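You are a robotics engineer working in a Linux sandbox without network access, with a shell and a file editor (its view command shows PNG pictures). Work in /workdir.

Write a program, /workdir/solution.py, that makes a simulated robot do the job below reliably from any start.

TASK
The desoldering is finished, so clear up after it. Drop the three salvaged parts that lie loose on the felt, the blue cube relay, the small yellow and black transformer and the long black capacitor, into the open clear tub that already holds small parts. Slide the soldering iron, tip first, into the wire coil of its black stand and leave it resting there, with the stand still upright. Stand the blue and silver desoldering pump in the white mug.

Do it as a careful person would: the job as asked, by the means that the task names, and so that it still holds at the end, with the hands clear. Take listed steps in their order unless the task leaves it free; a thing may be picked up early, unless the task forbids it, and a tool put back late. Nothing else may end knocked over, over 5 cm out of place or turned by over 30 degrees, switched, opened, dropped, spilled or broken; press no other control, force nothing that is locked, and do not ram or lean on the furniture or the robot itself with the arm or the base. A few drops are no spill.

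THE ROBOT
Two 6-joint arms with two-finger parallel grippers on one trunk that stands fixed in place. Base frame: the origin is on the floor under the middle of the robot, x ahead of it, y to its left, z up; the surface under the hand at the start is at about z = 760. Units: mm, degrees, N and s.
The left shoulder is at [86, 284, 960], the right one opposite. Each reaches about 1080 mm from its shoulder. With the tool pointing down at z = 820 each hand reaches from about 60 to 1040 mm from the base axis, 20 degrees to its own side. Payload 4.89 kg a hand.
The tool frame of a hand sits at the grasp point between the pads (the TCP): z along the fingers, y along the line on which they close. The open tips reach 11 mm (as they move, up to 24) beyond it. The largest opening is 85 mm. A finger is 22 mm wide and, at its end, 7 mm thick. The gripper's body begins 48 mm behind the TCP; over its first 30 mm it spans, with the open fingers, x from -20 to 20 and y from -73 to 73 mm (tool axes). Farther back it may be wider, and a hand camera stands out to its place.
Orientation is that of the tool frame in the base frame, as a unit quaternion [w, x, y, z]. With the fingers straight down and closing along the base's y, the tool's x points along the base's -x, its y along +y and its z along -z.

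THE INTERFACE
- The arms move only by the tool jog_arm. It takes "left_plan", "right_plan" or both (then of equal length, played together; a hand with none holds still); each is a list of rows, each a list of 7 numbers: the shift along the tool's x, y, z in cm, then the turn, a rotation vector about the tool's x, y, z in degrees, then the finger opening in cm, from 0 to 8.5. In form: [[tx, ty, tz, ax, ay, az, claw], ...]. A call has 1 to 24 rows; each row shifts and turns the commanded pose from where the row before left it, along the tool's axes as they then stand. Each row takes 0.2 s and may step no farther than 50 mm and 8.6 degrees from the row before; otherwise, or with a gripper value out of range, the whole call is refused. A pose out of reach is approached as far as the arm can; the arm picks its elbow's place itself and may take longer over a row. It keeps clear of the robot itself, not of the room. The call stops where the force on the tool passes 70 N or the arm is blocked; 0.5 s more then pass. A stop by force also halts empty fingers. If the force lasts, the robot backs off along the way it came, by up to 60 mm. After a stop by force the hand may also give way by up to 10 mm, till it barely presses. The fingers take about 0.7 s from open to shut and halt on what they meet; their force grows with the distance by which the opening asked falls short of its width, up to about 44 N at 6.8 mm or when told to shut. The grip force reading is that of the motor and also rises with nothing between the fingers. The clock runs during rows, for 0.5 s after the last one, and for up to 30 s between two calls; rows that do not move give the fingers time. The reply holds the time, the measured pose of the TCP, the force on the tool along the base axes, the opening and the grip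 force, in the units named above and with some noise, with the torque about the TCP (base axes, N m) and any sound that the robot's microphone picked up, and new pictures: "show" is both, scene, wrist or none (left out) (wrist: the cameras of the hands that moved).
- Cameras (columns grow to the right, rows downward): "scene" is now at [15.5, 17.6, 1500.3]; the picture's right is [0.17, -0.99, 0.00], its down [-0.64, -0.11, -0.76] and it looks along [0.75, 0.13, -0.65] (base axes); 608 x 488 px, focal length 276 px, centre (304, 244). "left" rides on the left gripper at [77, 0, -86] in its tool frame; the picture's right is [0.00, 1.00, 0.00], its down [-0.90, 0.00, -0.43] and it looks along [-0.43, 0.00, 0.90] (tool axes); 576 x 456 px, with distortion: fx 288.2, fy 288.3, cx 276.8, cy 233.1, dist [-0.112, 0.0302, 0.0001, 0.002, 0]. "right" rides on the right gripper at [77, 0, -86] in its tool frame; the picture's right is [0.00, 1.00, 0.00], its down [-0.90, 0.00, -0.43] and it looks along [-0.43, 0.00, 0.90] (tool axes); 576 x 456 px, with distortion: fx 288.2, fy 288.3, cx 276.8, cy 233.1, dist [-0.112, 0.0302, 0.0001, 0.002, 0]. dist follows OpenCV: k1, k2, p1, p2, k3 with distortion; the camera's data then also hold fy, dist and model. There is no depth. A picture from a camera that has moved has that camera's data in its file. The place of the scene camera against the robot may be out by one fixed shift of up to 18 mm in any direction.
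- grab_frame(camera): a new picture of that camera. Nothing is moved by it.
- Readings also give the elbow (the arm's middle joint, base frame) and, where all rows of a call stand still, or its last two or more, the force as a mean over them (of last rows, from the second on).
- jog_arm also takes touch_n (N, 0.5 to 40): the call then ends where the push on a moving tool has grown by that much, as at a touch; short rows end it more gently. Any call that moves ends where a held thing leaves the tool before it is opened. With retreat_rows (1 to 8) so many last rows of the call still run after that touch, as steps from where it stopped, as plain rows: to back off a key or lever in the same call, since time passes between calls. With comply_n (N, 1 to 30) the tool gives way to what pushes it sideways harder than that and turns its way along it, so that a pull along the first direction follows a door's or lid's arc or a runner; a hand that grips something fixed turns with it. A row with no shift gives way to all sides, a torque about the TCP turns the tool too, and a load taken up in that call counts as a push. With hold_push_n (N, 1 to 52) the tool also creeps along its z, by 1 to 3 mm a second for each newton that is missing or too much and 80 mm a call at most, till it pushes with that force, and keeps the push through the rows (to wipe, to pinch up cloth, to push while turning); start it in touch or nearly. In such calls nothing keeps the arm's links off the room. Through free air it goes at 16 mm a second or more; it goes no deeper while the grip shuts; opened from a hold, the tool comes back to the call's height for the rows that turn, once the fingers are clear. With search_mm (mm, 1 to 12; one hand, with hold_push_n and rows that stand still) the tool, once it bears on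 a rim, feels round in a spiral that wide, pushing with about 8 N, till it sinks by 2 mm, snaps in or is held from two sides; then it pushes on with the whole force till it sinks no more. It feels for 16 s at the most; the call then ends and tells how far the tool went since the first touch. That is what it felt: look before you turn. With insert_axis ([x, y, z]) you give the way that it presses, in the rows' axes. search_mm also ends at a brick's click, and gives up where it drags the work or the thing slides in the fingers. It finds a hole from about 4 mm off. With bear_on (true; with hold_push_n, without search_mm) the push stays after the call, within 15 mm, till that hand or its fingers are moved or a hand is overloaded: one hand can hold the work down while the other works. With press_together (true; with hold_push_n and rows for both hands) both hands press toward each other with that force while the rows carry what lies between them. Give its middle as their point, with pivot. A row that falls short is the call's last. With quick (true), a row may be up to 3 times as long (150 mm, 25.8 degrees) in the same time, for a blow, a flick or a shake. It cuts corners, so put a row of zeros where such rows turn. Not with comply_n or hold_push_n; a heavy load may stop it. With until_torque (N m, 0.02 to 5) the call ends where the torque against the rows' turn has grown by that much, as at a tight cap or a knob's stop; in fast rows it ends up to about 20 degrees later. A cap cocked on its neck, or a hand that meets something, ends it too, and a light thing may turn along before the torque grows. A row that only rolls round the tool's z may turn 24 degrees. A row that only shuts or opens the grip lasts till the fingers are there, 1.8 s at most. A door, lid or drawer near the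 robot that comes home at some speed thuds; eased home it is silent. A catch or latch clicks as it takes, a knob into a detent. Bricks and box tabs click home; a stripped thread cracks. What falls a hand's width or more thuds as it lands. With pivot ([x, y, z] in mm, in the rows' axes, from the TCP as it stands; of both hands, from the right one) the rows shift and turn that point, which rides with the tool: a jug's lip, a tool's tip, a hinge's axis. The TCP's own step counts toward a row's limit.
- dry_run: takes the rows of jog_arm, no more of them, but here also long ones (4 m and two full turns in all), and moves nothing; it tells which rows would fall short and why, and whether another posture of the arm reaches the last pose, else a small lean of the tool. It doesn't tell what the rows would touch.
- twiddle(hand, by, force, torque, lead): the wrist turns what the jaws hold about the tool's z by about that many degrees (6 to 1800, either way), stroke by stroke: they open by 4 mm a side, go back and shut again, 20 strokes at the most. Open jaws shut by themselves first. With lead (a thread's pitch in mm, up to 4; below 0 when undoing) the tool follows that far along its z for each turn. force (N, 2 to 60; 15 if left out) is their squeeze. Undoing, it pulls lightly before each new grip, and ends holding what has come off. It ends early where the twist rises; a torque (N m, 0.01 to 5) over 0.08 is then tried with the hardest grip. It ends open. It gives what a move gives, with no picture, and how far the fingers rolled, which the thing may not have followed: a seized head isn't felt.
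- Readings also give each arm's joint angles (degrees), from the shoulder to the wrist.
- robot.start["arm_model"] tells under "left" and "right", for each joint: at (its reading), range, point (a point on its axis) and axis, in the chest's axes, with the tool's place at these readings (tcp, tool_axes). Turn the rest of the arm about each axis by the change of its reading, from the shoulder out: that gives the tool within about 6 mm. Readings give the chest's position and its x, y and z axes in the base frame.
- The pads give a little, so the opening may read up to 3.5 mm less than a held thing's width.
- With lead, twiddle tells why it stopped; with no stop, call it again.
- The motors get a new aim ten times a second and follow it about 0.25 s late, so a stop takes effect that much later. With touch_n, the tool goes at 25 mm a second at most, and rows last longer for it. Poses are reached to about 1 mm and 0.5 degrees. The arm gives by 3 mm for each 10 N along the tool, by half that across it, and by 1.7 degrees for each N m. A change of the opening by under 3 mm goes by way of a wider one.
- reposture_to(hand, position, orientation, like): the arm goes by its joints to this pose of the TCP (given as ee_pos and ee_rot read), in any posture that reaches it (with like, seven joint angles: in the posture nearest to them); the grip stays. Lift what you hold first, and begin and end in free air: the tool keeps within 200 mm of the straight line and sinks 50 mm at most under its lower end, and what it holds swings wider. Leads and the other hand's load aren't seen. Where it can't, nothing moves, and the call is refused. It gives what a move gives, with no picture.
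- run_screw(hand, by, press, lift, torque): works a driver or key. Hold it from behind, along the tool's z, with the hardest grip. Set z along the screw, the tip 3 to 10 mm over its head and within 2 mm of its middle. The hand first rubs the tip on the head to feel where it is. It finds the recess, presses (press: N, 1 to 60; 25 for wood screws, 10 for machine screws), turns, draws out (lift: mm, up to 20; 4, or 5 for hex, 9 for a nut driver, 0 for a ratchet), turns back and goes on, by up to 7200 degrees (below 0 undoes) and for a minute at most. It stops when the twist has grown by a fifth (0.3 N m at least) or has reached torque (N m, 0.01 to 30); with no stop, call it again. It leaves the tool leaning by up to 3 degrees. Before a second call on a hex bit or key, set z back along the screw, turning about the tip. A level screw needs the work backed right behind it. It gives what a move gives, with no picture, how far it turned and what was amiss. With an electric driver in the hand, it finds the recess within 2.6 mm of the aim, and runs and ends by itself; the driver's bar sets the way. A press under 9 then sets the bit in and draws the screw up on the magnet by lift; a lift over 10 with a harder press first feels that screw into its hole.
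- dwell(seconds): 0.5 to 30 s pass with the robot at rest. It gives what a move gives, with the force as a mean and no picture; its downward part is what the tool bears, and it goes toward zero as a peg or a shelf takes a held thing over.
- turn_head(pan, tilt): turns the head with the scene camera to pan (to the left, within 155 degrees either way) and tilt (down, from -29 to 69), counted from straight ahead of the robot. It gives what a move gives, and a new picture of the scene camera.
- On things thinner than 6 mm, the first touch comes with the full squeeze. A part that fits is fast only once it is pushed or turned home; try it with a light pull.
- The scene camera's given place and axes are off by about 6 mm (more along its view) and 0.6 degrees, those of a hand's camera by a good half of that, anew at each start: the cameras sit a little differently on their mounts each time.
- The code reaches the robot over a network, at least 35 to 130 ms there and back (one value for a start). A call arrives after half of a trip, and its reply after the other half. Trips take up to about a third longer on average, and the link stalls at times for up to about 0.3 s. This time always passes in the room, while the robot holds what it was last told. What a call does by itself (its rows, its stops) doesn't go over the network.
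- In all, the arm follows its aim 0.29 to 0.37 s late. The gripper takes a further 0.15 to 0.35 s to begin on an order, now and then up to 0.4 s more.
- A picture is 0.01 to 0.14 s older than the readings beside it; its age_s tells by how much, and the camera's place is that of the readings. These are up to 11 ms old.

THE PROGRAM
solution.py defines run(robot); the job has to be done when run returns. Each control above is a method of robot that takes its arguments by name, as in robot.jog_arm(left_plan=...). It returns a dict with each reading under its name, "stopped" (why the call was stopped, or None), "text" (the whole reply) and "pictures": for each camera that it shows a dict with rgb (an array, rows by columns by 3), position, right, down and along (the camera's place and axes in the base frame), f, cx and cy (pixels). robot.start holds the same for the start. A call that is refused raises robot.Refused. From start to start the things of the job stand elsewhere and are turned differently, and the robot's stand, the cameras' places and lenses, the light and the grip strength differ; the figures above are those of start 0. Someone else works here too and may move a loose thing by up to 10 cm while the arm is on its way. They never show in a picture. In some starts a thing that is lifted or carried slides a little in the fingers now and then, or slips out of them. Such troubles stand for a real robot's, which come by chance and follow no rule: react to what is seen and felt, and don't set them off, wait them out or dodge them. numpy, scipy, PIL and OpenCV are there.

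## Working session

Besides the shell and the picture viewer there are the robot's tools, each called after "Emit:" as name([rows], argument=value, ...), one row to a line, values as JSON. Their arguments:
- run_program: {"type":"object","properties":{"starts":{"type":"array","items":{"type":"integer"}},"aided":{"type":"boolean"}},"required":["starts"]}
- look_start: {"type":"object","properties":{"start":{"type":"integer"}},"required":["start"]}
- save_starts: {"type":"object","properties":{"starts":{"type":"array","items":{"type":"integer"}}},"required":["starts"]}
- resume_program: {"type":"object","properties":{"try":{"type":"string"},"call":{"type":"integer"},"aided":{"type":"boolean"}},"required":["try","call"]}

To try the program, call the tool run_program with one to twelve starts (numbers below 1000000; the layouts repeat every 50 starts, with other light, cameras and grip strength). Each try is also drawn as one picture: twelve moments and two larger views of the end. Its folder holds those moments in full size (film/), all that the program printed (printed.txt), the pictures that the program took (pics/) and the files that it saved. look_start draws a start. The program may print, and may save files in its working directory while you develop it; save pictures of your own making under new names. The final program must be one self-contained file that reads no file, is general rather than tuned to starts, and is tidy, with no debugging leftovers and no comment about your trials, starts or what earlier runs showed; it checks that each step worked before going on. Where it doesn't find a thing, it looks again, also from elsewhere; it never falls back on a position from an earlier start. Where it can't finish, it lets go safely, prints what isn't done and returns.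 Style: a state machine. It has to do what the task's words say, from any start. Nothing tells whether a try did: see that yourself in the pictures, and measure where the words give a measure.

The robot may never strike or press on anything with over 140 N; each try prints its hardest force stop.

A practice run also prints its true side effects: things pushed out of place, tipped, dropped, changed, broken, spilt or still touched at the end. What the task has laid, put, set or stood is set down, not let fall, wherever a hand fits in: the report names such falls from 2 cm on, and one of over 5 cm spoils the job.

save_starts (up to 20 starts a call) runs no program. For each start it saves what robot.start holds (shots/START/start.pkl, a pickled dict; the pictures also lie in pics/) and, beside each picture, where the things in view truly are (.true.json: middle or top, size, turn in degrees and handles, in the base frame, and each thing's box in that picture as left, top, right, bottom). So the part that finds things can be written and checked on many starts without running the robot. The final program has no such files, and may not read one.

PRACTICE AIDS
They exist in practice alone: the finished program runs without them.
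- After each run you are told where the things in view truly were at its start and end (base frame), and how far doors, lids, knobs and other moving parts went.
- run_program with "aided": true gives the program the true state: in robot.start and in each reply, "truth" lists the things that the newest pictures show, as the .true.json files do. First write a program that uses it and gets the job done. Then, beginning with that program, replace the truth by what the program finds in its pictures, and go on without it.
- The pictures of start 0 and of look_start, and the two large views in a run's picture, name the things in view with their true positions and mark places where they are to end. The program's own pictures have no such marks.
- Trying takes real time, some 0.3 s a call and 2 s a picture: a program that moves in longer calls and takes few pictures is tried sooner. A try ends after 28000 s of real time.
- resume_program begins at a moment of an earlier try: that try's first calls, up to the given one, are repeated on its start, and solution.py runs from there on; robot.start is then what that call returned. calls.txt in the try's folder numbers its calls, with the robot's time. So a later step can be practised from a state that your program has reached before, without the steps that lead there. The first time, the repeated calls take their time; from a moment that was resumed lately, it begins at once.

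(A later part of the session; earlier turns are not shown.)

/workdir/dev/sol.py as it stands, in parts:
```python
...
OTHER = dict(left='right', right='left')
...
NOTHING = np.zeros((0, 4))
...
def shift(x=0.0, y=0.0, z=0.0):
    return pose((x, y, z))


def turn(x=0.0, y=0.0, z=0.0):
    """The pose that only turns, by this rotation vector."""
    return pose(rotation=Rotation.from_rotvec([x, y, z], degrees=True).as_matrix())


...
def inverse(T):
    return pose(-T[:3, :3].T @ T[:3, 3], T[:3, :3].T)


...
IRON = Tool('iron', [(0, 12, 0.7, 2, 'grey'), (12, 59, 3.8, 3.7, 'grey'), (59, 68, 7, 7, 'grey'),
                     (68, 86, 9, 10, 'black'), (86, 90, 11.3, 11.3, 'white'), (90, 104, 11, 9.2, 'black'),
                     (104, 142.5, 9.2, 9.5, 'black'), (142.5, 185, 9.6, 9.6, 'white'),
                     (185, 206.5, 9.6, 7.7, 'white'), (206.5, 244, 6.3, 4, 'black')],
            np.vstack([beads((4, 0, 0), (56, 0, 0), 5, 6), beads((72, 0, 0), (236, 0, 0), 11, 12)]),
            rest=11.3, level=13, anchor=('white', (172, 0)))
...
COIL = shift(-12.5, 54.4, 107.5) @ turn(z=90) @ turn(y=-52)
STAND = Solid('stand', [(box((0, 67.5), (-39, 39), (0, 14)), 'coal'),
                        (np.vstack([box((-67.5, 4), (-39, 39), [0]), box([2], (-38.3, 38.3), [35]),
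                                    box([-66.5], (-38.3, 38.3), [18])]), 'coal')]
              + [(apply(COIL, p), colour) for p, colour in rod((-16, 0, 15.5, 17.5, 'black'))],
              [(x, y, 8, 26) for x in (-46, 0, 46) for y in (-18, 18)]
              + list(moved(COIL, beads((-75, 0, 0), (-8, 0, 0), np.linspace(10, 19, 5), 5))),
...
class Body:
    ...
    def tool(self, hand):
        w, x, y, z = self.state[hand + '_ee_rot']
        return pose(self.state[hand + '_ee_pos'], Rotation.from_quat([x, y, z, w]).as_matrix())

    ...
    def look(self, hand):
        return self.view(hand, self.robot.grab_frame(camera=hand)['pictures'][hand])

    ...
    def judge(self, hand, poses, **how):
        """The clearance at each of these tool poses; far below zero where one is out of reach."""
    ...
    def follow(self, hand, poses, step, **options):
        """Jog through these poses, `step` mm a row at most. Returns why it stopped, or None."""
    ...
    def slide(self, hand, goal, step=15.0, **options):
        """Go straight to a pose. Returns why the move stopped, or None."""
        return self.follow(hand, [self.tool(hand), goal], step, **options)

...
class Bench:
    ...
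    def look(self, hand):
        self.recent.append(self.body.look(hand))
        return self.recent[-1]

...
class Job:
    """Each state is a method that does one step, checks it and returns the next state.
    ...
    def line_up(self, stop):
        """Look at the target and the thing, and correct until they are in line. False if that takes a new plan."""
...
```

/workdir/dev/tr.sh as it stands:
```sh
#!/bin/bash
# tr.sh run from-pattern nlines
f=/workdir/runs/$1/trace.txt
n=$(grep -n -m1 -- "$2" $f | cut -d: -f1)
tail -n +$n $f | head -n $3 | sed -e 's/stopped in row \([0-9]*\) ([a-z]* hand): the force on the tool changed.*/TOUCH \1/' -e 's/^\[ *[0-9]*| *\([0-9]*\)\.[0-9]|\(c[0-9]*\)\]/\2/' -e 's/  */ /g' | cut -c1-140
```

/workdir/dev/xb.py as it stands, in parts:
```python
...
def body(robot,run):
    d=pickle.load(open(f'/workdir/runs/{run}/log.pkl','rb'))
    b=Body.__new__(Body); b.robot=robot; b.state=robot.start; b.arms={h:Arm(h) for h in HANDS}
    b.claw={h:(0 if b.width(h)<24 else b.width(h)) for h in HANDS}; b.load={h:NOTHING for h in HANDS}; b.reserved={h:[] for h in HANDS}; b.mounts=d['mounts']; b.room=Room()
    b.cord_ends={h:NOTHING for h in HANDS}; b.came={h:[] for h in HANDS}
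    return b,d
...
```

Emit:
run_program(starts=[22,23], aided=true)

```text
start 22: the program ran to its end; ended at 1165 s after 336 calls; force stops 0; side effects: iron is still touched; picture: runs/033_start22/film.png
truly, at the start (base frame, mm): small yellow transformer middle [620.0, 180.0, 768.0], turned -90.0 degrees; clear parts tub middle [719.0, 207.0, 788.0], turned -137.0 degrees; blue relay middle [483.0, 99.0, 767.0], turned -113.0 degrees; long black capacitor middle [520.0, 170.0, 766.0], turned -90.0 degrees; soldering iron middle [526.0, -131.0, 771.0], turned -87.0 degrees; iron stand coil top [746.0, -27.0, 803.0], turned -117.0 degrees; blue desoldering pump middle [579.0, 71.0, 770.0], turned -1.0 degrees; mug middle [910.0, 104.0, 807.0], turned 122.0 degrees; soldering iron stand middle [749.0, -42.0, 818.0], turned -117.0 degrees; black speaker cabinet middle [661.0, 527.0, 945.0], turned -90.0 degrees; soldering iron heat dial middle [528.0, -188.0, 780.0], turned to 150.0 degrees (shut 0.0, open 250.0); rosin lump middle [618.0, 300.0, 764.0], turned -90.0 degrees; desoldering pump release button middle [574.0, 71.0, 784.0], slid to -0.0 (shut 0.0, open 3.0); small black capacitor middle [712.0, 227.0, 769.0], turned -141.0 degrees; pale yellow disc capacitor middle [707.0, 189.0, 776.0], turned -118.0 degrees; small yellow capacitor middle [718.0, 235.0, 766.0], turned -130.0 degrees
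truly, at the end (base frame, mm): small yellow transformer middle [620.0, 180.0, 768.0], turned -90.0 degrees; clear parts tub middle [719.0, 207.0, 788.0], turned -137.0 degrees; long black capacitor middle [520.0, 170.0, 766.0], turned -90.0 degrees; soldering iron middle [829.0, -62.0, 912.0], turned -27.0 degrees; iron stand coil top [746.0, -22.0, 803.0], turned -116.0 degrees; blue desoldering pump middle [579.0, 71.0, 770.0], turned -1.0 degrees; mug middle [910.0, 104.0, 807.0], turned 122.0 degrees; soldering iron stand middle [750.0, -37.0, 818.0], turned -116.0 degrees; soldering iron heat dial middle [855.0, -78.0, 961.0], turned to 150.0 degrees (shut 0.0, open 250.0); solder slug middle [673.0, -25.0, 761.0], turned -140.0 degrees; tweezers leg middle [902.0, -37.0, 764.0], turned to -0.0 degrees (shut 0.0, open 5.0); steel tweezers middle [908.0, -45.0, 764.0], turned -90.0 degrees; solder slug middle [654.0, 6.0, 761.0], turned -10.0 degrees; solder slug middle [630.0, 5.0, 761.0], turned -2.0 degrees; soldering iron cord middle [832.0, -263.0, 842.0]; brass wool middle [765.0, -200.0, 781.0], slid to -0.0 (shut 0.0, open 14.0)
truly, parts that move: soldering iron heat dial turns from 0 (shut) to 250 (open) degrees: 150 at the start, 150 to 150 on the way, 150 at the end; desoldering pump release button slides from 0 (shut) to 3 (open) mm: -0 at the start, -0 to -0 on the way, -0 at the end; desoldering pump plunger slides from 0 (shut) to 48 (open) mm: 45 at the start, 45 to 45 on the way, 45 at the end; brass wool slides from 0 (shut) to 14 (open) mm: -0 at the start, -0 to -0 on the way, -0 at the end; tweezers leg turns from 0 (shut) to 5 (open) degrees: -0 at the start, -0 to -0 on the way, -0 at the end; left bench drawer slides from 0 (shut) to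 320 (open) mm: 92 at the start, 92 to 92 on the way, 92 at the end

start 23: the program ran to its end; ended at 1176 s after 334 calls; force stops 0; side effects: iron is still touched; picture: runs/033_start23/film.png
truly, at the start (base frame, mm): small yellow transformer middle [570.0, 130.0, 768.0], turned -90.0 degrees; clear parts tub middle [653.0, 261.0, 788.0], turned 13.0 degrees; blue relay middle [411.0, 24.0, 767.0], turned -179.0 degrees; long black capacitor middle [470.0, 120.0, 766.0], turned -90.0 degrees; soldering iron middle [472.0, -153.0, 771.0], turned 44.0 degrees; iron stand coil top [696.0, -77.0, 803.0], turned -117.0 degrees; blue desoldering pump middle [529.0, 21.0, 770.0], turned -1.0 degrees; mug middle [884.0, 69.0, 807.0], turned 167.0 degrees; soldering iron stand middle [699.0, -92.0, 818.0], turned -117.0 degrees; black speaker cabinet middle [611.0, 477.0, 945.0], turned -90.0 degrees; black capacitor middle [626.0, 272.0, 770.0], turned 139.0 degrees; pale yellow disc capacitor middle [673.0, 270.0, 776.0], turned 33.0 degrees; dark purple capacitor middle [653.0, 270.0, 770.0], turned 63.0 degrees; black transistor middle [626.0, 255.0, 766.0], turned 64.0 degrees; small black capacitor middle [650.0, 240.0, 769.0], turned 9.0 degrees; grey box fuse middle [626.0, 243.0, 766.0], turned -7.0 degrees
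truly, at the end (base frame, mm): small yellow transformer middle [570.0, 130.0, 768.0], turned -90.0 degrees; clear parts tub middle [653.0, 261.0, 788.0], turned 13.0 degrees; blue relay middle [411.0, 24.0, 767.0], turned -179.0 degrees; long black capacitor middle [470.0, 120.0, 766.0], turned -90.0 degrees; soldering iron middle [772.0, -111.0, 910.0], turned -28.0 degrees; iron stand coil top [691.0, -70.0, 803.0], turned -115.0 degrees; blue desoldering pump middle [529.0, 21.0, 770.0], turned -1.0 degrees; mug middle [884.0, 69.0, 807.0], turned 167.0 degrees; soldering iron stand middle [695.0, -85.0, 818.0], turned -115.0 degrees; soldering iron heat dial middle [799.0, -125.0, 959.0], turned to 150.0 degrees (shut 0.0, open 250.0); tweezers leg middle [852.0, -87.0, 764.0], turned to -0.0 degrees (shut 0.0, open 5.0); steel tweezers middle [858.0, -95.0, 764.0], turned -90.0 degrees; brass wool middle [715.0, -250.0, 781.0], slid to -0.0 (shut 0.0, open 14.0); brass wool tip cleaner middle [715.0, -250.0, 775.0], turned -90.0 degrees; black flux brush middle [881.0, -222.0, 764.0], turned -87.0 degrees; desoldering pump plunger middle [565.0, 20.0, 774.0], slid to 45.0 (shut 0.0, open 48.0)
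truly, parts that move: soldering iron heat dial turns from 0 (shut) to 250 (open) degrees: 150 at the start, 150 to 150 on the way, 150 at the end; brass wool slides from 0 (shut) to 14 (open) mm: -0 at the start, -0 to -0 on the way, -0 at the end; tweezers leg turns from 0 (shut) to 5 (open) degrees: -0 at the start, -0 to -0 on the way, -0 at the end; desoldering pump plunger slides from 0 (shut) to 48 (open) mm: 45 at the start, 45 to 45 on the way, 45 at the end; desoldering pump release button slides from 0 (shut) to 3 (open) mm: -0 at the start, -0 to -0 on the way, -0 at the end
```

```bash
cd /workdir && for s in 22 23; do cat runs/033_start$s/x.txt | tr -s ' ' | awk '/drag/{printf "%s", $0; next}{printf "\n%s", $0}' | sed 's/ drag//g'; done
```

```text
 stand [749.0, -42.0, 818.0] -117.0 0 iron [834.0, -71.0, 929.0] -28.0 52
 probe v 0.5 2.4 -0.3 -2.8 -3.6 0.3
 probe u 2.6 3.1 -0.6 -1.6 -3.3 0.3
tilt 3.5 N 1.5 centre [ 0. 0.2 -0.8] pre [-0.4 0.3 -1. ] touch [68.9 -0.9 1.8] [69.1 -1.4 1.7] [ 1.4 0.2 -0.2]  [69.3 -1.3 1.7] [1.7 0.1 0.2]  [69.8 -1.5 1.7] [1.4 0.4 0.2]  [69.8 -1.6 1.5] [1.1 0. 0.1]  [72.8 -1.4 1.4] [ 1. -0. 0.] 
SEAT [74.2 -0.6 2.2]
 stand [747.0, -41.0, 818.0] -117.0 0 iron [816.0, -63.0, 906.0] -28.0 52
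 probe v 0.5 1.4 -0.8 -6.3 -6.5 0.7
 probe u 2.2 3.1 -0.7 -0.7 -1.7 0.7
tilt 3.5 N 1.5 centre [ 0. 0.9 -3.6] pre [-0.1 0.2 -0.8] touch [66.2 -0.6 0.9] [67.1 -0.5 1.8] [ 1. 0.1 -0.1]  [67.1 -0.5 1.6] [1.2 0.1 0.2]  [67.8 -0.3 2.1] [ 1.1 0.1 -0. ]  [67.8 -0.4 2. ] [ 1.3 -0. 0.3]  [67.8 -0.4 1.9] [1.3 0. 0.2]  [70.9 -0.4 1.8] [ 1.4 0.1 -0. ] 
SEAT [71.4 -0.9 1.6]
 stand [751.0, -42.0, 818.0] -117.0 0 iron [820.0, -64.0, 906.0] -27.0 53
 probe v 0.5 1.7 -0.8 -2.9 -3.3 0.9
 probe u 1.7 2.7 -0.3 -0.5 -1.0 0.7
tilt 3.5 N 3 centre [ 0. 1.7 -4.6] pre [ 2.1 -0.1 1.3] touch [64.7 -1. 0.6] [64.8 -1.2 0.7] [2.8 0.5 1.1]  [64.9 -1.2 0.6] [3.1 0.6 0.9]  [65. -1.4 0.9] [2.7 0.6 1.1]  [65.1 -1.4 0.7] [3. 0.6 1. ]  [65.1 -1.4 0.6] [3.1 0.8 1.2]  [65.1 -1.4 0.8] [3. 0.6 1. ] 
 probe v 3.4 4.8 -0.9 -2.0 -3.0 0.3
 probe u 2.9 3.7 -0.4 -0.9 -1.8 0.3
tilt 2 N 1.5 centre [ 3.8 2.6 -3.8] pre [ 0. 0. -0.] touch [69.2 -0.2 1.1] [69.7 -0.7 1.6] [ 1.5 -0.1 0.1]  [69.7 -0.8 1.5] [ 1.2 0.1 -0. ]  [69.7 -0.8 1.5] [1. 0. 0.]  [69.7 -0.8 1.4] [ 1.2 -0.1 0.1]  [69.9 -0.7 1.6] [ 1.3 -0. -0. ]  [69.9 -0.7 1.6] [ 1.2 -0.1 -0.1] 
 probe v 3.4 3.4 -0.6 -2.9 -3.4 1.0
 probe u 3.9 3.7 -0.6 -2.0 -2.4 0.6
tilt 5 N 1.5 centre [ 3.1 3.4 -3.7] pre [ 0. -0.3 -0.8] touch [69.6 0.1 0.8] [69.9 -0.2 1.2] [ 1.3 0.3 -0.2]  [70. 0. 1.2] [ 1.2 -0.1 -0.4]  [70.2 -0.1 1.6] [ 1.2 0.1 -0.1]  [70.2 -0.4 1.5] [ 1.1 -0. 0. ]  [70.3 -0.2 1.5] [ 1.2 -0.2 0. ]  [70.2 -0.3 1.4] [ 0.9 0.2 -0.1] 
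 probe v 5.0 6.0 -0.8 -0.5 -1.8 1.0
 probe u 3.1 4.4 -0.5 -0.5 -1.9 0.6
tilt 3.5 N 1 centre [ 2. 4.7 -1.5] pre [-0.1 -0.1 -0.6] touch [70. 0.5 0.6] [70. 0.4 0.6] [0.8 0.1 0.1]  [70.5 0.7 1. ] [ 1.1 -0. 0.2]  [70.5 0.4 0.7] [1.4 0. 0.2]  [70.7 0.7 0.9] [ 1.2 0. -0.2]  [70.8 0.7 1. ] [ 1.2 -0. 0. ]  [70.8 0.5 0.8] [1.2 0.2 0.2] 
 stand [750.0, -37.0, 818.0] -116.0 0 iron [829.0, -62.0, 912.0] -27.0 48
 stand [699.0, -92.0, 818.0] -117.0 0 iron [783.0, -121.0, 929.0] -27.0 52
 probe v 2.2 3.2 -0.8 -3.4 -4.2 0.6
 probe u 2.8 3.1 -0.3 -0.5 -1.7 0.5
tilt 3.5 N 1.5 centre [ 0. 0.9 -0.6] pre [-0. 0. -0.5] touch [68.6 -0.1 0.7] [69.3 -0.8 1.2] [ 1.5 0.2 -0.1]  [69.3 -0.7 1. ] [1.4 0.2 0.3]  [69.4 -0.7 1.1] [1.1 0.1 0.4]  [69.6 -0.8 1.2] [1.7 0.1 0.4]  [69.6 -0.8 1. ] [1.1 0.1 0.4]  [69.7 -0.9 1.1] [1.4 0.2 0.3] 
 probe v 3.6 3.7 -0.7 -0.5 -2.3 0.6
 probe u 2.2 2.5 -0.3 -2.4 -3.6 0.7
tilt 3.5 N 1.5 centre [-0.1 0.6 0.6] pre [-0. 0. -0.8] touch [71. -0.2 1.4] [71.9 -0.6 1.4] [1.3 0.1 0.1]  [72. -0.4 1.5] [1.5 0.3 1. ]  [72.1 -0.6 1.4] [1.3 0.3 0.4]  [72.1 -0.6 1.6] [1.5 0.1 1. ]  [72.2 -0.6 1.6] [1.5 0.2 0.8]  [72.3 -0.6 1.5] [1.4 0.2 1.2] 
 probe v 0.5 1.2 -0.7 -2.9 -3.6 0.6
 probe u 2.9 3.6 -0.3 -1.6 -2.7 0.6
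tilt 3.5 N 3 centre [-2.6 1.2 -0.6] pre [ 0.4 -0.4 -0.3] touch [65.9 0.4 0.9] [66.1 0.3 0.8] [ 2.9 -0. 0.4]  [66.3 0.2 0.9] [ 2.9 -0.1 0.4]  [66.5 0.2 1. ] [2.7 0.1 0.7]  [66.5 0.4 0.9] [3. 0.6 0.8]  [66.8 0.1 1. ] [2.9 0.4 0.6]  [67.1 0.3 1. ] [ 3. -0.3 0.8] 
 probe v 3.3 4.0 -0.3 -2.7 -1.9 0.3
 probe u 3.2 4.5 -0.5 -0.8 -2.0 0.6
tilt 2 N 1.5 centre [0. 2.4 0.1] pre [-0.1 0.1 0.1] touch [68.9 -0.4 1.2] [69. -0.3 1. ] [1.1 0.1 0.2]  [69. -0.4 0.9] [1.2 0.1 0.1]  [69.1 -0.4 0.9] [ 1.4 -0.1 0.1]  [69.1 -0.6 0.9] [0.9 0. 0.1]  [69.2 -0.8 1.3] [ 1.4 0.1 -0.1]  [69.2 -0.4 1.2] [ 1.2 -0.2 0.2] 
 probe v 2.0 2.7 -0.7 -2.8 -3.4 1.1
 probe u 2.8 4.0 -0.8 -0.5 -1.3 0.6
tilt 5 N 1.5 centre [-0.4 3.7 -0.3] pre [-0.2 -0.4 -0.6] touch [69.3 -0.2 1.2] [69.8 -0.2 1.6] [ 1.2 0.1 -0. ]  [69.8 -0.3 1.7] [1.4 0.1 0.1]  [69.9 -0.3 1.3] [1.4 0.1 0.1]  [70.2 -0.5 1.6] [1.4 0.1 0. ]  [70.2 -0.5 1.3] [ 1. -0. 0.2]  [70.3 -0.4 1.6] [1.5 0.1 0.1] 
 probe v 5.2 6.5 -0.3 -0.5 -1.5 1.3
 probe u 3.5 4.6 -0.4 -2.1 -2.9 0.6
tilt 3.5 N 1 centre [-1.2 4.4 2.2] pre [ 0. -0.2 -0.7] touch [70.4 0.1 1.4] [70.5 0.1 1.5] [ 1. -0.1 0.1]  [70.5 0. 1.6] [1.1 0.2 0.2]  [70.6 0. 1.2] [1.2 0. 0.2]  [70.8 -0.4 1.6] [ 1. 0.2 -0. ]  [70.9 -0.2 1.3] [ 1. 0.2 -0.1]  [70.9 -0.2 1.3] [ 0.9 -0. 0.3] 
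 stand [695.0, -85.0, 818.0] -115.0 0 iron [772.0, -111.0, 910.0] -28.0 48
```

```bash
cd /workdir
cat > dev/hook.py <<'E'
job.chores=[c for c in job.chores if c.thing is IRON]; job.chore=job.chores[0]
_X=open('x.txt','w'); np.set_printoptions(precision=1)
def P(*a): print(*a,file=_X,flush=True)
def ft(j,t=3):
    j.body.state=j.robot.dwell(seconds=t); return np.array(j.body.state[j.hand+'_mean force'])
def tru(j,tag=''):
    j.body.look(OTHER[j.hand]); s=_T['soldering iron stand']; i=_T['soldering iron']; P(tag,'stand',s['centre'],s['yaw'],s['tilt'],'iron',i['centre'],i['yaw'],i['tilt'],np.diff(i['foot_top_z']))
def exp(j,_):
    b=j.body; h=j.hand; C=j.bench.places[STAND]@COIL; R=C[:3,:3]; seat=j.seat; c=np.zeros(3)
    def at(d,u,v,t=0,r=0): return C@shift(c[0],u+c[1],v+c[2])@turn(y=t)@turn(x=r)@shift(68-d)@inverse(C)@seat
    def where():
        p=(inverse(C)@b.tool(h)@j.hold@shift(68))[:3,3]-c; return np.array([68-p[0],p[1],p[2]])
    def axis(): return [float(x) for x in -j.hold[:3,0]]
    def out(): b.slide(h,shift(*R[:,0]*(where()[0]-64))@b.tool(h),4)
    tru(j); b.slide(h,at(54,0,0),4); F0=ft(j,20); b.slide(h,at(64,0,0),4)
    def probe(k,d=64,rs=np.arange(1.5,7,.5),ends=(1,-1),roll=0):
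        e=[]
        for sg in ends:
            free=0.5
            for r in rs:
                b.slide(h,at(d,r*sg*(k==1),r*sg*(k==2),0,roll),4); w=where()[k]*sg; F=(ft(j,6)-F0)@R
                if F[k]*sg<-0.25: break
                free=max(free,w)
            e.append((free*sg,w*sg,F[k]))
        P('  probe','uv'[k-1],*[f'{x:.1f}' for t in e for x in t]); return sum((a+b_)/4 for a,b_,_ in e)
    def roll_to(r0,r1,d=64):
        b.follow(h,[b.tool(h)]+[at(d,0,0,0,r) for r in np.linspace(r0,r1,12)],8)
    P('room',b.judge(h,[at(68,0,0,0,r) for r in (-40,-20,0,20,40)],load=NOTHING))
    for t,N,sg in ((0,2,1),(0,2,-1),(2.5,2,1),(2.5,2,-1),(0,3.5,1)):
        b.slide(h,at(64,0,0),4)
        for k in (2,1): c[k]+=probe(k)
        b.slide(h,at(65,0,0,t),4); met=b.slide(h,at(76,0,0,t),0.6,touch_n=1.2); w=where(); P('tilt',t,'N',N,'centre',c,'touch',w)
        r=0
        for k in range(6):
            I=b.tool(h)@j.hold; T=[I@turn(x=a*sg)@inverse(j.hold) for a in np.linspace(0,6,9)]; r+=6*sg
            rows=[]
            for A,B in zip(T,T[1:]):
                D=inverse(A)@B; rows.append([float(v) for v in (*D[:3,3]/10,*Rotation.from_matrix(D[:3,:3]).as_rotvec(degrees=True),0)])
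            b.state=j.robot.jog_arm(**{h+'_plan':rows+[[0]*7]*5},hold_push_n=N,insert_axis=axis())
            P('    roll',r,where(),(np.array(b.state.get(h+'_mean force',b.state[h+'_contact_force']))-F0)@R,b.state['stopped'] or '')
        tru(j)
        if where()[0]<w[0]+3: c[0]-=where()[0]-68.5
        out(); roll_to(r,0)
    tru(j); raise _Stop
Job.feel_in=exp
E
```

```text
(no output)
```

Emit:
run_program(starts=[24,25], aided=true)

```text
start 24: the program ran to its end; ended at 993 s after 299 calls; force stops 0; side effects: iron is still touched; picture: runs/034_start24/film.png
truly, at the start (base frame, mm): small yellow transformer middle [570.0, 180.0, 768.0], turned -90.0 degrees; clear parts tub middle [689.0, 287.0, 788.0], turned -56.0 degrees; blue relay middle [664.0, 136.0, 767.0], turned 44.0 degrees; long black capacitor middle [470.0, 170.0, 766.0], turned -90.0 degrees; soldering iron middle [535.0, -255.0, 771.0], turned -94.0 degrees; iron stand coil top [696.0, -27.0, 803.0], turned -117.0 degrees; blue desoldering pump middle [529.0, 71.0, 770.0], turned -1.0 degrees; mug middle [871.0, 132.0, 807.0], turned -124.0 degrees; soldering iron stand middle [699.0, -42.0, 818.0], turned -117.0 degrees; black speaker cabinet middle [611.0, 528.0, 945.0], turned -90.0 degrees; rosin lump middle [568.0, 300.0, 764.0], turned -90.0 degrees; black transistor middle [674.0, 310.0, 766.0], turned -6.0 degrees; black capacitor middle [690.0, 316.0, 770.0], turned 69.0 degrees; eight-pin chip middle [681.0, 260.0, 766.0], turned -7.0 degrees; dark purple capacitor middle [697.0, 290.0, 770.0], turned -7.0 degrees; pale yellow disc capacitor middle [705.0, 272.0, 776.0], turned -37.0 degrees
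truly, at the end (base frame, mm): clear parts tub middle [689.0, 287.0, 788.0], turned -56.0 degrees; blue relay middle [664.0, 136.0, 767.0], turned 44.0 degrees; soldering iron middle [773.0, -63.0, 912.0], turned -27.0 degrees; iron stand coil top [694.0, -23.0, 803.0], turned -115.0 degrees; blue desoldering pump middle [529.0, 71.0, 770.0], turned -1.0 degrees; mug middle [871.0, 132.0, 807.0], turned -124.0 degrees; soldering iron stand middle [698.0, -38.0, 818.0], turned -115.0 degrees; soldering iron heat dial middle [798.0, -75.0, 962.0], turned to 150.0 degrees (shut 0.0, open 250.0); tweezers leg middle [852.0, -36.0, 764.0], turned to -0.0 degrees (shut 0.0, open 5.0); steel tweezers middle [858.0, -45.0, 764.0], turned -90.0 degrees; solder slug middle [604.0, 6.0, 761.0], turned -10.0 degrees; brass wool middle [715.0, -200.0, 781.0], slid to -0.0 (shut 0.0, open 14.0); brass wool tip cleaner middle [715.0, -200.0, 775.0], turned -90.0 degrees; black flux brush middle [881.0, -172.0, 764.0], turned -87.0 degrees; desoldering pump plunger middle [565.0, 70.0, 774.0], slid to 45.0 (shut 0.0, open 48.0); desoldering pump release button middle [524.0, 71.0, 784.0], slid to -0.0 (shut 0.0, open 3.0)
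truly, parts that move: soldering iron heat dial turns from 0 (shut) to 250 (open) degrees: 150 at the start, 150 to 150 on the way, 150 at the end; brass wool slides from 0 (shut) to 14 (open) mm: -0 at the start, -0 to -0 on the way, -0 at the end; desoldering pump release button slides from 0 (shut) to 3 (open) mm: -0 at the start, -0 to -0 on the way, -0 at the end; desoldering pump plunger slides from 0 (shut) to 48 (open) mm: 45 at the start, 45 to 45 on the way, 45 at the end; tweezers leg turns from 0 (shut) to 5 (open) degrees: -0 at the start, -0 to -0 on the way, -0 at the end; left bench drawer slides from 0 (shut) to 320 (open) mm: 92 at the start, 92 to 92 on the way, 92 at the end

start 25: the program ran to its end; ended at 1009 s after 302 calls; force stops 0; side effects: iron is still touched; picture: runs/034_start25/film.png
truly, at the start (base frame, mm): small yellow transformer middle [570.0, 130.0, 768.0], turned -90.0 degrees; clear parts tub middle [654.0, 114.0, 788.0], turned -93.0 degrees; blue relay middle [557.0, -37.0, 767.0], turned -9.0 degrees; long black capacitor middle [470.0, 120.0, 766.0], turned -90.0 degrees; soldering iron middle [513.0, -278.0, 772.0], turned -74.0 degrees; iron stand coil top [696.0, -77.0, 803.0], turned -117.0 degrees; blue desoldering pump middle [529.0, 21.0, 770.0], turned -1.0 degrees; mug middle [858.0, 95.0, 807.0], turned -22.0 degrees; soldering iron stand middle [699.0, -92.0, 818.0], turned -117.0 degrees; black speaker cabinet middle [611.0, 477.0, 945.0], turned -90.0 degrees; soldering iron heat dial middle [529.0, -332.0, 783.0], turned to 150.0 degrees (shut 0.0, open 250.0); rosin lump middle [568.0, 250.0, 764.0], turned -90.0 degrees; small black capacitor middle [635.0, 123.0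, 769.0], turned -97.0 degrees; small yellow capacitor middle [634.0, 134.0, 766.0], turned -86.0 degrees; grey box fuse middle [644.0, 145.0, 766.0], turned -113.0 degrees; desoldering pump release button middle [524.0, 21.0, 784.0], slid to -0.0 (shut 0.0, open 3.0)
truly, at the end (base frame, mm): small yellow transformer middle [570.0, 130.0, 768.0], turned -90.0 degrees; clear parts tub middle [654.0, 114.0, 788.0], turned -93.0 degrees; blue relay middle [557.0, -37.0, 767.0], turned -9.0 degrees; long black capacitor middle [470.0, 120.0, 766.0], turned -90.0 degrees; soldering iron middle [767.0, -113.0, 911.0], turned -27.0 degrees; iron stand coil top [686.0, -75.0, 803.0], turned -114.0 degrees; blue desoldering pump middle [529.0, 21.0, 770.0], turned -1.0 degrees; mug middle [858.0, 95.0, 807.0], turned -22.0 degrees; soldering iron stand middle [690.0, -90.0, 818.0], turned -114.0 degrees; soldering iron heat dial middle [792.0, -126.0, 962.0], turned to 150.0 degrees (shut 0.0, open 250.0); tweezers leg middle [852.0, -87.0, 764.0], turned to -0.0 degrees (shut 0.0, open 5.0); steel tweezers middle [858.0, -95.0, 764.0], turned -90.0 degrees; solder slug middle [623.0, -75.0, 761.0], turned -140.0 degrees; solder slug middle [604.0, -44.0, 761.0], turned -10.0 degrees; solder slug middle [580.0, -45.0, 761.0], turned -2.0 degrees; brass wool middle [715.0, -250.0, 781.0], slid to -0.0 (shut 0.0, open 14.0)
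truly, parts that move: soldering iron heat dial turns from 0 (shut) to 250 (open) degrees: 150 at the start, 150 to 150 on the way, 150 at the end; desoldering pump release button slides from 0 (shut) to 3 (open) mm: -0 at the start, -0 to -0 on the way, -0 at the end; brass wool slides from 0 (shut) to 14 (open) mm: -0 at the start, -0 to -0 on the way, -0 at the end; tweezers leg turns from 0 (shut) to 5 (open) degrees: -0 at the start, -0 to -0 on the way, -0 at the end; desoldering pump plunger slides from 0 (shut) to 48 (open) mm: 45 at the start, 45 to 45 on the way, 45 at the end; left bench drawer slides from 0 (shut) to 320 (open) mm: 92 at the start, 92 to 92 on the way, 92 at the end
```

```bash
cd /workdir && for s in 24 25; do cat runs/034_start$s/x.txt | tr -s ' ' | grep -v probe | awk '/roll/{printf "%s", $0; next}{printf "\n%s", $0}' | sed 's/ roll//g'; done
```

```text
 stand [699.0, -42.0, 818.0] -117.0 0 iron [783.0, -72.0, 928.0] -28.0 52 [207.]
room [-999. 23.2 47.6 -0.2 -27.2]
tilt 0 N 2 centre [ 0. 2.5 -0.3] touch [67.7 -0.3 -0.4] 6 [69.8 -0.1 -0. ] [ 2.2 -0.1 0.5]  12 [72.5 -0. -0.2] [1.9 0.2 1.4]  18 [77.9 0.3 0.1] [ 1.2 -0.3 0.1]  24 [84.2 0.5 0.1] [0.4 0.6 0.7]  30 [85.5 0.4 1.1] [ 2.5 -0.5 3.4]  36 [85.5 0.4 1.1] [1.9 0. 1.8] 
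 stand [699.0, -40.0, 818.0] -114.0 0 iron [762.0, -57.0, 896.0] -27.0 56 [211.]
tilt 0 N 2 centre [ 0. 2.4 -2.4] touch [66.4 0.6 -0.2] -6 [67.1 -0. -0. ] [ 1.4 -0.2 -0.1]  -12 [67.6 -0. 0.5] [2.3 0.1 0.7]  -18 [67.6 -0.4 0.2] [1.9 0. 0.2]  -24 [68.5 -0.4 0.8] [2.5 0.1 0.3]  -30 [68.6 -0.8 0.8] [ 2.8 0.7 -0. ]  -36 [68.6 -0.8 0.9] [ 2. -0.5 0.3] 
 stand [699.0, -41.0, 818.0] -114.0 0 iron [772.0, -64.0, 908.0] -28.0 56 [211.]
tilt 2.5 N 2 centre [-0.1 2. 0. ] touch [68.3 0. 0.7] 6 [68.6 0.4 0.4] [2.2 0.3 1. ]  12 [68.5 0.3 0.8] [1.9 0.1 0.2]  18 [68.9 0.6 0.9] [ 2.3 0.3 -0.2]  24 [75.8 0.5 0.7] [-0. 0.4 0. ]  30 [81.6 0.9 1.5] [ 2.6 -0.4 0.5]  36 [82.2 1.3 1.9] [-0.1 0.6 0.7] 
 stand [697.0, -41.0, 819.0] -112.0 1 iron [764.0, -58.0, 898.0] -26.0 56 [205.]
tilt 2.5 N 2 centre [-0.1 2.3 -0. ] touch [68.2 0.4 -0.1] -6 [68.7 -0.1 0.7] [ 1.5 -0.1 0.2]  -12 [72.6 -0.7 1. ] [ 0.1 0.5 -0. ]  -18 [81.7 -0.4 1. ] [ 1. -0.4 0.4]  -24 [84.1 -0.8 1.9] [ 2. -0. 1.7]  -30 [84.4 -1.2 2.2] [2.1 0.3 2.3]  -36 [84.5 -1.2 2.3] [ 1.8 -0.3 0.9] 
 stand [697.0, -38.0, 818.0] -117.0 0 iron [762.0, -59.0, 896.0] -28.0 53 [203.]
tilt 0 N 3.5 centre [-0.1 3.5 -0.1] touch [68.7 -0.3 -0.5] 6 [69.2 -0.2 -0.2] [ 3.5 -0.8 0.9]  12 [69.2 -0.1 -0.2] [ 3.3 -0.2 0.8]  18 [69.9 0.7 0.2] [ 3.1 -0.2 0.5]  24 [69.9 0.9 0.1] [ 3.4 0.1 -0.1]  30 [70.1 1.2 0.1] [3.4 0.3 1.3]  36 [70.2 1.4 0.3] [ 3. 0.2 -0.2] 
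 stand [698.0, -38.0, 818.0] -115.0 0 iron [771.0, -60.0, 908.0] -27.0 59 [212.]
 stand [698.0, -38.0, 818.0] -115.0 0 iron [773.0, -63.0, 912.0] -27.0 51 [205.]
 stand [699.0, -92.0, 818.0] -117.0 0 iron [782.0, -122.0, 928.0] -27.0 53 [209.]
room [-48.9 44.1 45.7 2.3 -28.1]
tilt 0 N 2 centre [ 0. 0.3 -0. ] touch [66.8 -0.5 0.2] 6 [68.8 -1. -0.1] [ 2. -0.1 0.1]  12 [71.6 -0.7 -0.3] [1.6 0.1 1. ]  18 [77.2 -0.8 -0.3] [ 1.6 -0.3 0.5]  24 [83.7 -0.4 -0.1] [ 1.3 -0.6 0.2]  30 [84.6 -0.3 0.9] [1.7 1.7 3.4]  36 [84.3 -0.4 0.6] [0.2 1.7 2.4] 
 stand [698.0, -94.0, 818.0] -113.0 0 iron [760.0, -110.0, 896.0] -28.0 57 [212.]
tilt 0 N 2 centre [ 0. 0.6 -2.2] touch [65. -1. 0.3] -6 [65.2 -0.8 0.3] [1.2 0.1 0.2]  -12 [66. -1.4 0.6] [2.4 0.3 0.4]  -18 [66.3 -1.5 0.5] [2.3 0.1 0.6]  -24 [66.7 -1.4 0.3] [1.8 0.3 0.5]  -30 [67.1 -1.3 0.6] [1.7 0.5 0.4]  -36 [67.5 -1.3 0.9] [1. 0. 0.1] 
 stand [698.0, -93.0, 818.0] -115.0 0 iron [771.0, -116.0, 908.0] -27.0 59 [212.]
tilt 2.5 N 2 centre [ 1. -0.1 0.4] touch [68.5 -0.4 0. ] 6 [68.4 -0.5 0.2] [ 1.7 -0.4 -0. ]  12 [68.9 -0.8 0.7] [2. 0.2 0. ]  18 [76.4 -0.2 0.1] [ 0.3 -0.1 0.2]  24 [85. -0.2 0.7] [ 1. 0.1 -0.1]  30 [86.5 0.4 1.1] [2.3 1.3 2. ]  36 [86.6 -0.1 2. ] [1.6 0.2 2.1] 
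 stand [695.0, -94.0, 819.0] -112.0 1 iron [760.0, -110.0, 895.0] -26.0 55 [204.]
tilt 2.5 N 2 centre [ 1. -0.5 0.2] touch [69.2 -0.2 1.2] -6 [70.1 0.1 2. ] [2.3 0.2 1.4]  -12 [70. -0.2 1.8] [ 1.5 -0.1 0. ]  -18 [70.7 0.1 2.1] [ 1.6 -0.2 0.4]  -24 [71. -0.3 2. ] [2.2 0.2 0.8]  -30 [71.4 0.1 1.7] [1.9 0.1 0.5]  -36 [71.7 -0.2 2.2] [3.7 0. 1.1] 
 stand [692.0, -91.0, 818.0] -113.0 0 iron [767.0, -114.0, 907.0] -28.0 56 [204.]
tilt 0 N 3.5 centre [-2.2 -0.9 3. ] touch [68.6 1.1 -0. ] 6 [69. 0.9 0.2] [3.1 0.5 0.5]  12 [69. 1. 0.1] [ 3.4 -0.2 0.7]  18 [69.4 1.4 0.3] [ 3.5 -0.2 0.9]  24 [69.8 0.9 0.4] [4.1 0.3 0.7]  30 [70.2 1.1 0.5] [ 3.1 -0.2 0.8]  36 [70.5 1.4 0.3] [ 3.6 -0.2 1. ] 
 stand [690.0, -90.0, 818.0] -113.0 0 iron [764.0, -112.0, 907.0] -27.0 59 [210.]
 stand [690.0, -90.0, 818.0] -114.0 0 iron [767.0, -113.0, 911.0] -27.0 51 [204.]
```

```bash
cd /workdir
cat > dev/hook.py <<'E'
job.chores=[c for c in job.chores if c.thing is IRON]; job.chore=job.chores[0]
_X=open('x.txt','w'); np.set_printoptions(precision=1)
def P(*a): print(*a,file=_X,flush=True)
def tru(j,tag=''):
    j.body.look(OTHER[j.hand]); s=_T['soldering iron stand']; i=_T['soldering iron']; P(tag,'stand',s['centre'],s['yaw'],s['tilt'],'iron',i['centre'],i['yaw'],i['tilt'])
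def exp(j,_):
    b=j.body; h=j.hand
    def jog(T,**o):
        rows=[]
        for A,B in zip([b.tool(h)]+T,T):
            D=inverse(A)@B; rows.append([float(v) for v in (*D[:3,3]/10,*Rotation.from_matrix(D[:3,:3]).as_rotvec(degrees=True),0)])
        b.state=j.robot.jog_arm(**{h+'_plan':rows},**o)
    for t,N in ((2.5,2),(0,2),(4,2),(2.5,3),(0,2),(2.5,2),(2.5,1.3),(4,2)):
        C=j.bench.places[STAND]@COIL; R=C[:3,:3]; seat=j.seat
        def at(d,u,v,t=0,r=0): return C@shift(0,u,v)@turn(y=t)@turn(x=r)@shift(68-d)@inverse(C)@seat
        def where():
            p=(inverse(C)@b.tool(h)@j.hold@shift(68))[:3,3]; return np.array([68-p[0],p[1],p[2]])
        b.slide(h,at(60,0,0),4); b.slide(h,at(62,0,0,t),4); b.slide(h,at(76,0,0,t),1,touch_n=1.5); w0=w=where(); s=[f'{w0}']
        k=0; inside=False; tilt=t; stall=0
        for call in range(20):
            T=[]
            for i in range(1,13):
                if not inside:
                    k+=1; r=np.sqrt(max(k-12,0)*0.2*0.9/np.pi); a=2*np.pi*r/0.9; uv=(r*np.cos(a),r*np.sin(a))
                else: tilt=max(tilt-0.25,0)
                T.append(at(w[0],*uv,tilt,12*np.sin(2*np.pi*i/12)))
            jog(T,hold_push_n=N,insert_axis=[float(x) for x in -j.hold[:3,0]])
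            last=w; w=where(); s.append(f'{w[0]-w0[0]:.1f}')
            if b.state['stopped']: s.append(b.state['stopped'][:60])
            if not inside and w[0]-last[0]>2: inside=True; uv=w[1:]; s.append(f'IN{w[1:]}')
            elif inside and w[0]-last[0]<0.7: break
            if not inside and k>=144: break
        P('tilt',t,'N',N,*s); tru(j,'    ')
        w=where(); jog([at(w[0]+(56-w[0])*i/24,w[1],w[2],tilt,8*np.sin(2*np.pi*i/8)) for i in range(1,25)]); b.slide(h,at(44,0,0),4)
        if not j.line_up(24): P('not in line'); break
    raise _Stop
Job.feel_in=exp
E
```

```text
(no output)
```

Emit:
run_program(starts=[26,27], aided=true)

```text
start 26: the program ran to its end; ended at 538 s after 214 calls; force stops 0; side effects: iron is still touched; picture: runs/035_start26/film.png
truly, at the start (base frame, mm): small yellow transformer middle [570.0, 230.0, 768.0], turned -90.0 degrees; clear parts tub middle [654.0, 193.0, 788.0], turned 90.0 degrees; blue relay middle [479.0, 292.0, 767.0], turned -142.0 degrees; long black capacitor middle [470.0, 220.0, 766.0], turned -90.0 degrees; soldering iron middle [510.0, -185.0, 771.0], turned -89.0 degrees; iron stand coil top [696.0, 23.0, 803.0], turned -117.0 degrees; blue desoldering pump middle [529.0, 121.0, 770.0], turned -1.0 degrees; mug middle [822.0, 185.0, 807.0], turned -106.0 degrees; soldering iron stand middle [699.0, 8.0, 818.0], turned -117.0 degrees; soldering iron heat dial middle [511.0, -242.0, 780.0], turned to 150.0 degrees (shut 0.0, open 250.0); black speaker cabinet middle [611.0, 577.0, 945.0], turned -90.0 degrees; rosin lump middle [568.0, 350.0, 764.0], turned -90.0 degrees; desoldering pump release button middle [524.0, 121.0, 784.0], slid to -0.0 (shut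 0.0, open 3.0); brass wool middle [715.0, -150.0, 781.0], slid to -0.0 (shut 0.0, open 14.0); dark green capacitor middle [635.0, 218.0, 770.0], turned 90.0 degrees; pale yellow disc capacitor middle [649.0, 214.0, 776.0], turned 109.0 degrees
truly, at the end (base frame, mm): small yellow transformer middle [570.0, 230.0, 768.0], turned -90.0 degrees; clear parts tub middle [654.0, 193.0, 788.0], turned 90.0 degrees; long black capacitor middle [470.0, 220.0, 766.0], turned -90.0 degrees; soldering iron middle [762.0, -24.0, 928.0], turned -49.0 degrees; iron stand coil top [698.0, 50.0, 803.0], turned -139.0 degrees; blue desoldering pump middle [529.0, 121.0, 770.0], turned -1.0 degrees; mug middle [822.0, 185.0, 807.0], turned -106.0 degrees; soldering iron stand middle [695.0, 34.0, 818.0], turned -139.0 degrees; soldering iron heat dial middle [779.0, -44.0, 980.0], turned to 150.0 degrees (shut 0.0, open 250.0); solder slug middle [604.0, 56.0, 761.0], turned -10.0 degrees; solder slug middle [580.0, 55.0, 761.0], turned -2.0 degrees; tweezers leg middle [852.0, 13.0, 764.0], turned to -0.0 degrees (shut 0.0, open 5.0); steel tweezers middle [858.0, 5.0, 764.0], turned -90.0 degrees; brass wool middle [715.0, -150.0, 781.0], slid to -0.0 (shut 0.0, open 14.0); brass wool tip cleaner middle [715.0, -150.0, 775.0], turned -90.0 degrees; soldering iron cord middle [764.0, -231.0, 832.0]
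truly, parts that move: soldering iron heat dial turns from 0 (shut) to 250 (open) degrees: 150 at the start, 150 to 150 on the way, 150 at the end; desoldering pump release button slides from 0 (shut) to 3 (open) mm: -0 at the start, -0 to -0 on the way, -0 at the end; brass wool slides from 0 (shut) to 14 (open) mm: -0 at the start, -0 to -0 on the way, -0 at the end; desoldering pump plunger slides from 0 (shut) to 48 (open) mm: 45 at the start, 45 to 45 on the way, 45 at the end; tweezers leg turns from 0 (shut) to 5 (open) degrees: -0 at the start, -0 to -0 on the way, -0 at the end; left bench drawer slides from 0 (shut) to 320 (open) mm: 92 at the start, 92 to 92 on the way, 92 at the end

start 27: the program ran to its end; ended at 209 s after 78 calls; force stops 0; side effects: stand was pushed out of place; iron is still touched; picture: runs/035_start27/film.png
truly, at the start (base frame, mm): small yellow transformer middle [620.0, 230.0, 768.0], turned -90.0 degrees; clear parts tub middle [743.0, 316.0, 788.0], turned -62.0 degrees; blue relay middle [581.0, 267.0, 767.0], turned -119.0 degrees; long black capacitor middle [520.0, 220.0, 766.0], turned -90.0 degrees; soldering iron middle [516.0, -52.0, 771.0], turned -119.0 degrees; iron stand coil top [746.0, 23.0, 803.0], turned -117.0 degrees; blue desoldering pump middle [579.0, 121.0, 770.0], turned -1.0 degrees; mug middle [932.0, 152.0, 807.0], turned 110.0 degrees; soldering iron stand middle [749.0, 8.0, 818.0], turned -117.0 degrees; soldering iron heat dial middle [489.0, -102.0, 780.0], turned to 150.0 degrees (shut 0.0, open 250.0); desoldering pump release button middle [574.0, 121.0, 784.0], slid to -0.0 (shut 0.0, open 3.0); black speaker cabinet middle [661.0, 577.0, 945.0], turned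 -90.0 degrees; desoldering pump plunger middle [615.0, 120.0, 774.0], slid to 45.0 (shut 0.0, open 48.0); brass wool middle [765.0, -150.0, 781.0], slid to -0.0 (shut 0.0, open 14.0); soldering iron cord middle [611.0, -275.0, 766.0]; brass wool tip cleaner middle [765.0, -150.0, 775.0], turned -90.0 degrees
truly, at the end (base frame, mm): clear parts tub middle [743.0, 316.0, 788.0], turned -62.0 degrees; soldering iron middle [834.0, -22.0, 926.0], turned -28.0 degrees; iron stand coil top [765.0, 14.0, 819.0], turned -123.0 degrees; blue desoldering pump middle [579.0, 121.0, 770.0], turned -1.0 degrees; mug middle [932.0, 152.0, 807.0], turned 110.0 degrees; soldering iron stand middle [766.0, 0.0, 836.0], turned -123.0 degrees; soldering iron heat dial middle [859.0, -35.0, 977.0], turned to 150.0 degrees (shut 0.0, open 250.0); tweezers leg middle [902.0, 13.0, 764.0], turned to -0.0 degrees (shut 0.0, open 5.0); steel tweezers middle [908.0, 5.0, 764.0], turned -90.0 degrees; solder slug middle [630.0, 55.0, 761.0], turned -2.0 degrees; brass wool middle [765.0, -150.0, 781.0], slid to -0.0 (shut 0.0, open 14.0); brass wool tip cleaner middle [765.0, -150.0, 775.0], turned -90.0 degrees; soldering iron cord middle [833.0, -219.0, 840.0]; black flux brush middle [931.0, -122.0, 764.0], turned -87.0 degrees; desoldering pump plunger middle [615.0, 120.0, 774.0], slid to 45.0 (shut 0.0, open 48.0); desoldering pump release button middle [574.0, 121.0, 784.0], slid to -0.0 (shut 0.0, open 3.0)
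truly, parts that move: soldering iron heat dial turns from 0 (shut) to 250 (open) degrees: 150 at the start, 150 to 150 on the way, 150 at the end; desoldering pump release button slides from 0 (shut) to 3 (open) mm: -0 at the start, -0 to -0 on the way, -0 at the end; desoldering pump plunger slides from 0 (shut) to 48 (open) mm: 45 at the start, 45 to 45 on the way, 45 at the end; brass wool slides from 0 (shut) to 14 (open) mm: -0 at the start, -0 to -0 on the way, -0 at the end; tweezers leg turns from 0 (shut) to 5 (open) degrees: -0 at the start, -0 to -0 on the way, -0 at the end
```

```bash
cd /workdir && for s in 26 27; do cat runs/035_start$s/x.txt | tr -s ' '; done; dev/tr.sh 035_start27 "LOWER iron" 24
```

```text
tilt 2.5 N 2 [67.1 0.8 0.4] 3.4 IN[-0. 0.8] 6.1 8.0 11.4 13.5 14.1
 stand [690.0, 20.0, 821.0] -125.0 4 iron [762.0, -10.0, 900.0] -29.0 47
tilt 0 N 2 [67.8 -0. -0.1] 3.2 IN[-0.8 1. ] 6.0 10.5 11.5 12.8 13.9 14.1
 stand [697.0, 20.0, 820.0] -130.0 2 iron [762.0, -13.0, 902.0] -34.0 50
tilt 4 N 2 [67.3 0.6 -0.6] 1.6 2.0 2.4 2.9 2.1 1.8 3.1 3.3 2.6 1.5 1.4 2.2
 stand [702.0, 15.0, 818.0] -124.0 0 iron [773.0, -19.0, 906.0] -37.0 48
tilt 2.5 N 3 [66.6 -0.4 -0. ] 2.3 IN[0.2 0.3] 3.1 3.4
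 stand [697.0, 18.0, 818.0] -124.0 0 iron [767.0, -14.0, 908.0] -34.0 52
tilt 0 N 2 [67.2 1. 0.4] 0.4 3.5 IN[1.4 0.6] 5.5 10.2 13.0 13.8 14.5 14.9
 stand [690.0, 29.0, 821.0] -131.0 3 iron [756.0, -6.0, 901.0] -34.0 48
tilt 2.5 N 2 [66.6 1.2 0.2] 2.9 IN[0.1 0.4] 4.9 7.9 11.7 13.7 14.7 15.8 16.4
 stand [685.0, 38.0, 823.0] -133.0 7 iron [754.0, -4.0, 898.0] -38.0 44
tilt 2.5 N 1.3 [67.2 0.1 -0.1] 0.2 0.7 3.6 IN[0. 1.8] 5.0 8.6 11.0 13.1 13.8 13.8
 stand [690.0, 36.0, 821.0] -138.0 2 iron [750.0, -5.0, 902.0] -41.0 50
tilt 4 N 2 [67.1 -0.4 -0.3] 1.4 5.6 IN[ 0.5 -0.2] 7.6 11.5 12.4 13.7 14.1
 stand [689.0, 43.0, 821.0] -143.0 3 iron [747.0, -6.0, 901.0] -47.0 48
tilt 2.5 N 2 [68.5 -0.3 -0.2] 4.1 IN[0.3 1.2] 4.1
 stand [747.0, 9.0, 818.0] -116.0 0 iron [819.0, -13.0, 906.0] -27.0 50
not in line
c63 LOWER iron
c64 cord F(side,back,up) [ 9. 4. -96.]
c65 jog right [832.2 -19.5 955.4] F [-0.3 -0.4 -0.4] w 18.6 
c67 measure_hold tip [122.9 0. 72.5] axis [-22.4] err [-1. 0.5 -0.5 -0.6] tilt 49
c67 track stand 0.83 err [ 0.9 0.6 -0.6] tilt 0
c71 jog right [820. -14.7 935.8] F [-0.2 -0.2 0.4] w 18.6 TOUCH 10
c73 jog right [815. -14.4 933.9] F [0.1 1. 3. ] w 18.6 the arm would meet the robot's body; short by 1.0 mm and 3.0 degrees)
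c75 jog right [814.7 -14.3 933.8] F [0. 0.6 2.5] w 18.6 1: the arm would meet the other arm; short by 3.0 mm and 3.0 degrees)
c76 jog right [831. -20. 954.6] F [ 0. 0.3 -4.1] w 18.6 
c78 measure_hold tip [123.4 0. 70.9] axis [-21.9] err [-0.4 0.7 0.4 0.2] tilt 51
c78 track stand 0.61 err [ 8.8 -2.6 2. ] tilt 6
c78 find stand 0.61 [ 763.6 4.9 -121.7] err [ 8.9 -2.4 1.3] tilt 6
c78 MOVED stand [25.8 -9.8] err [ 8.9 -2.4 1.3] tilt 6
c78 !! _Stop()
c78 END
```

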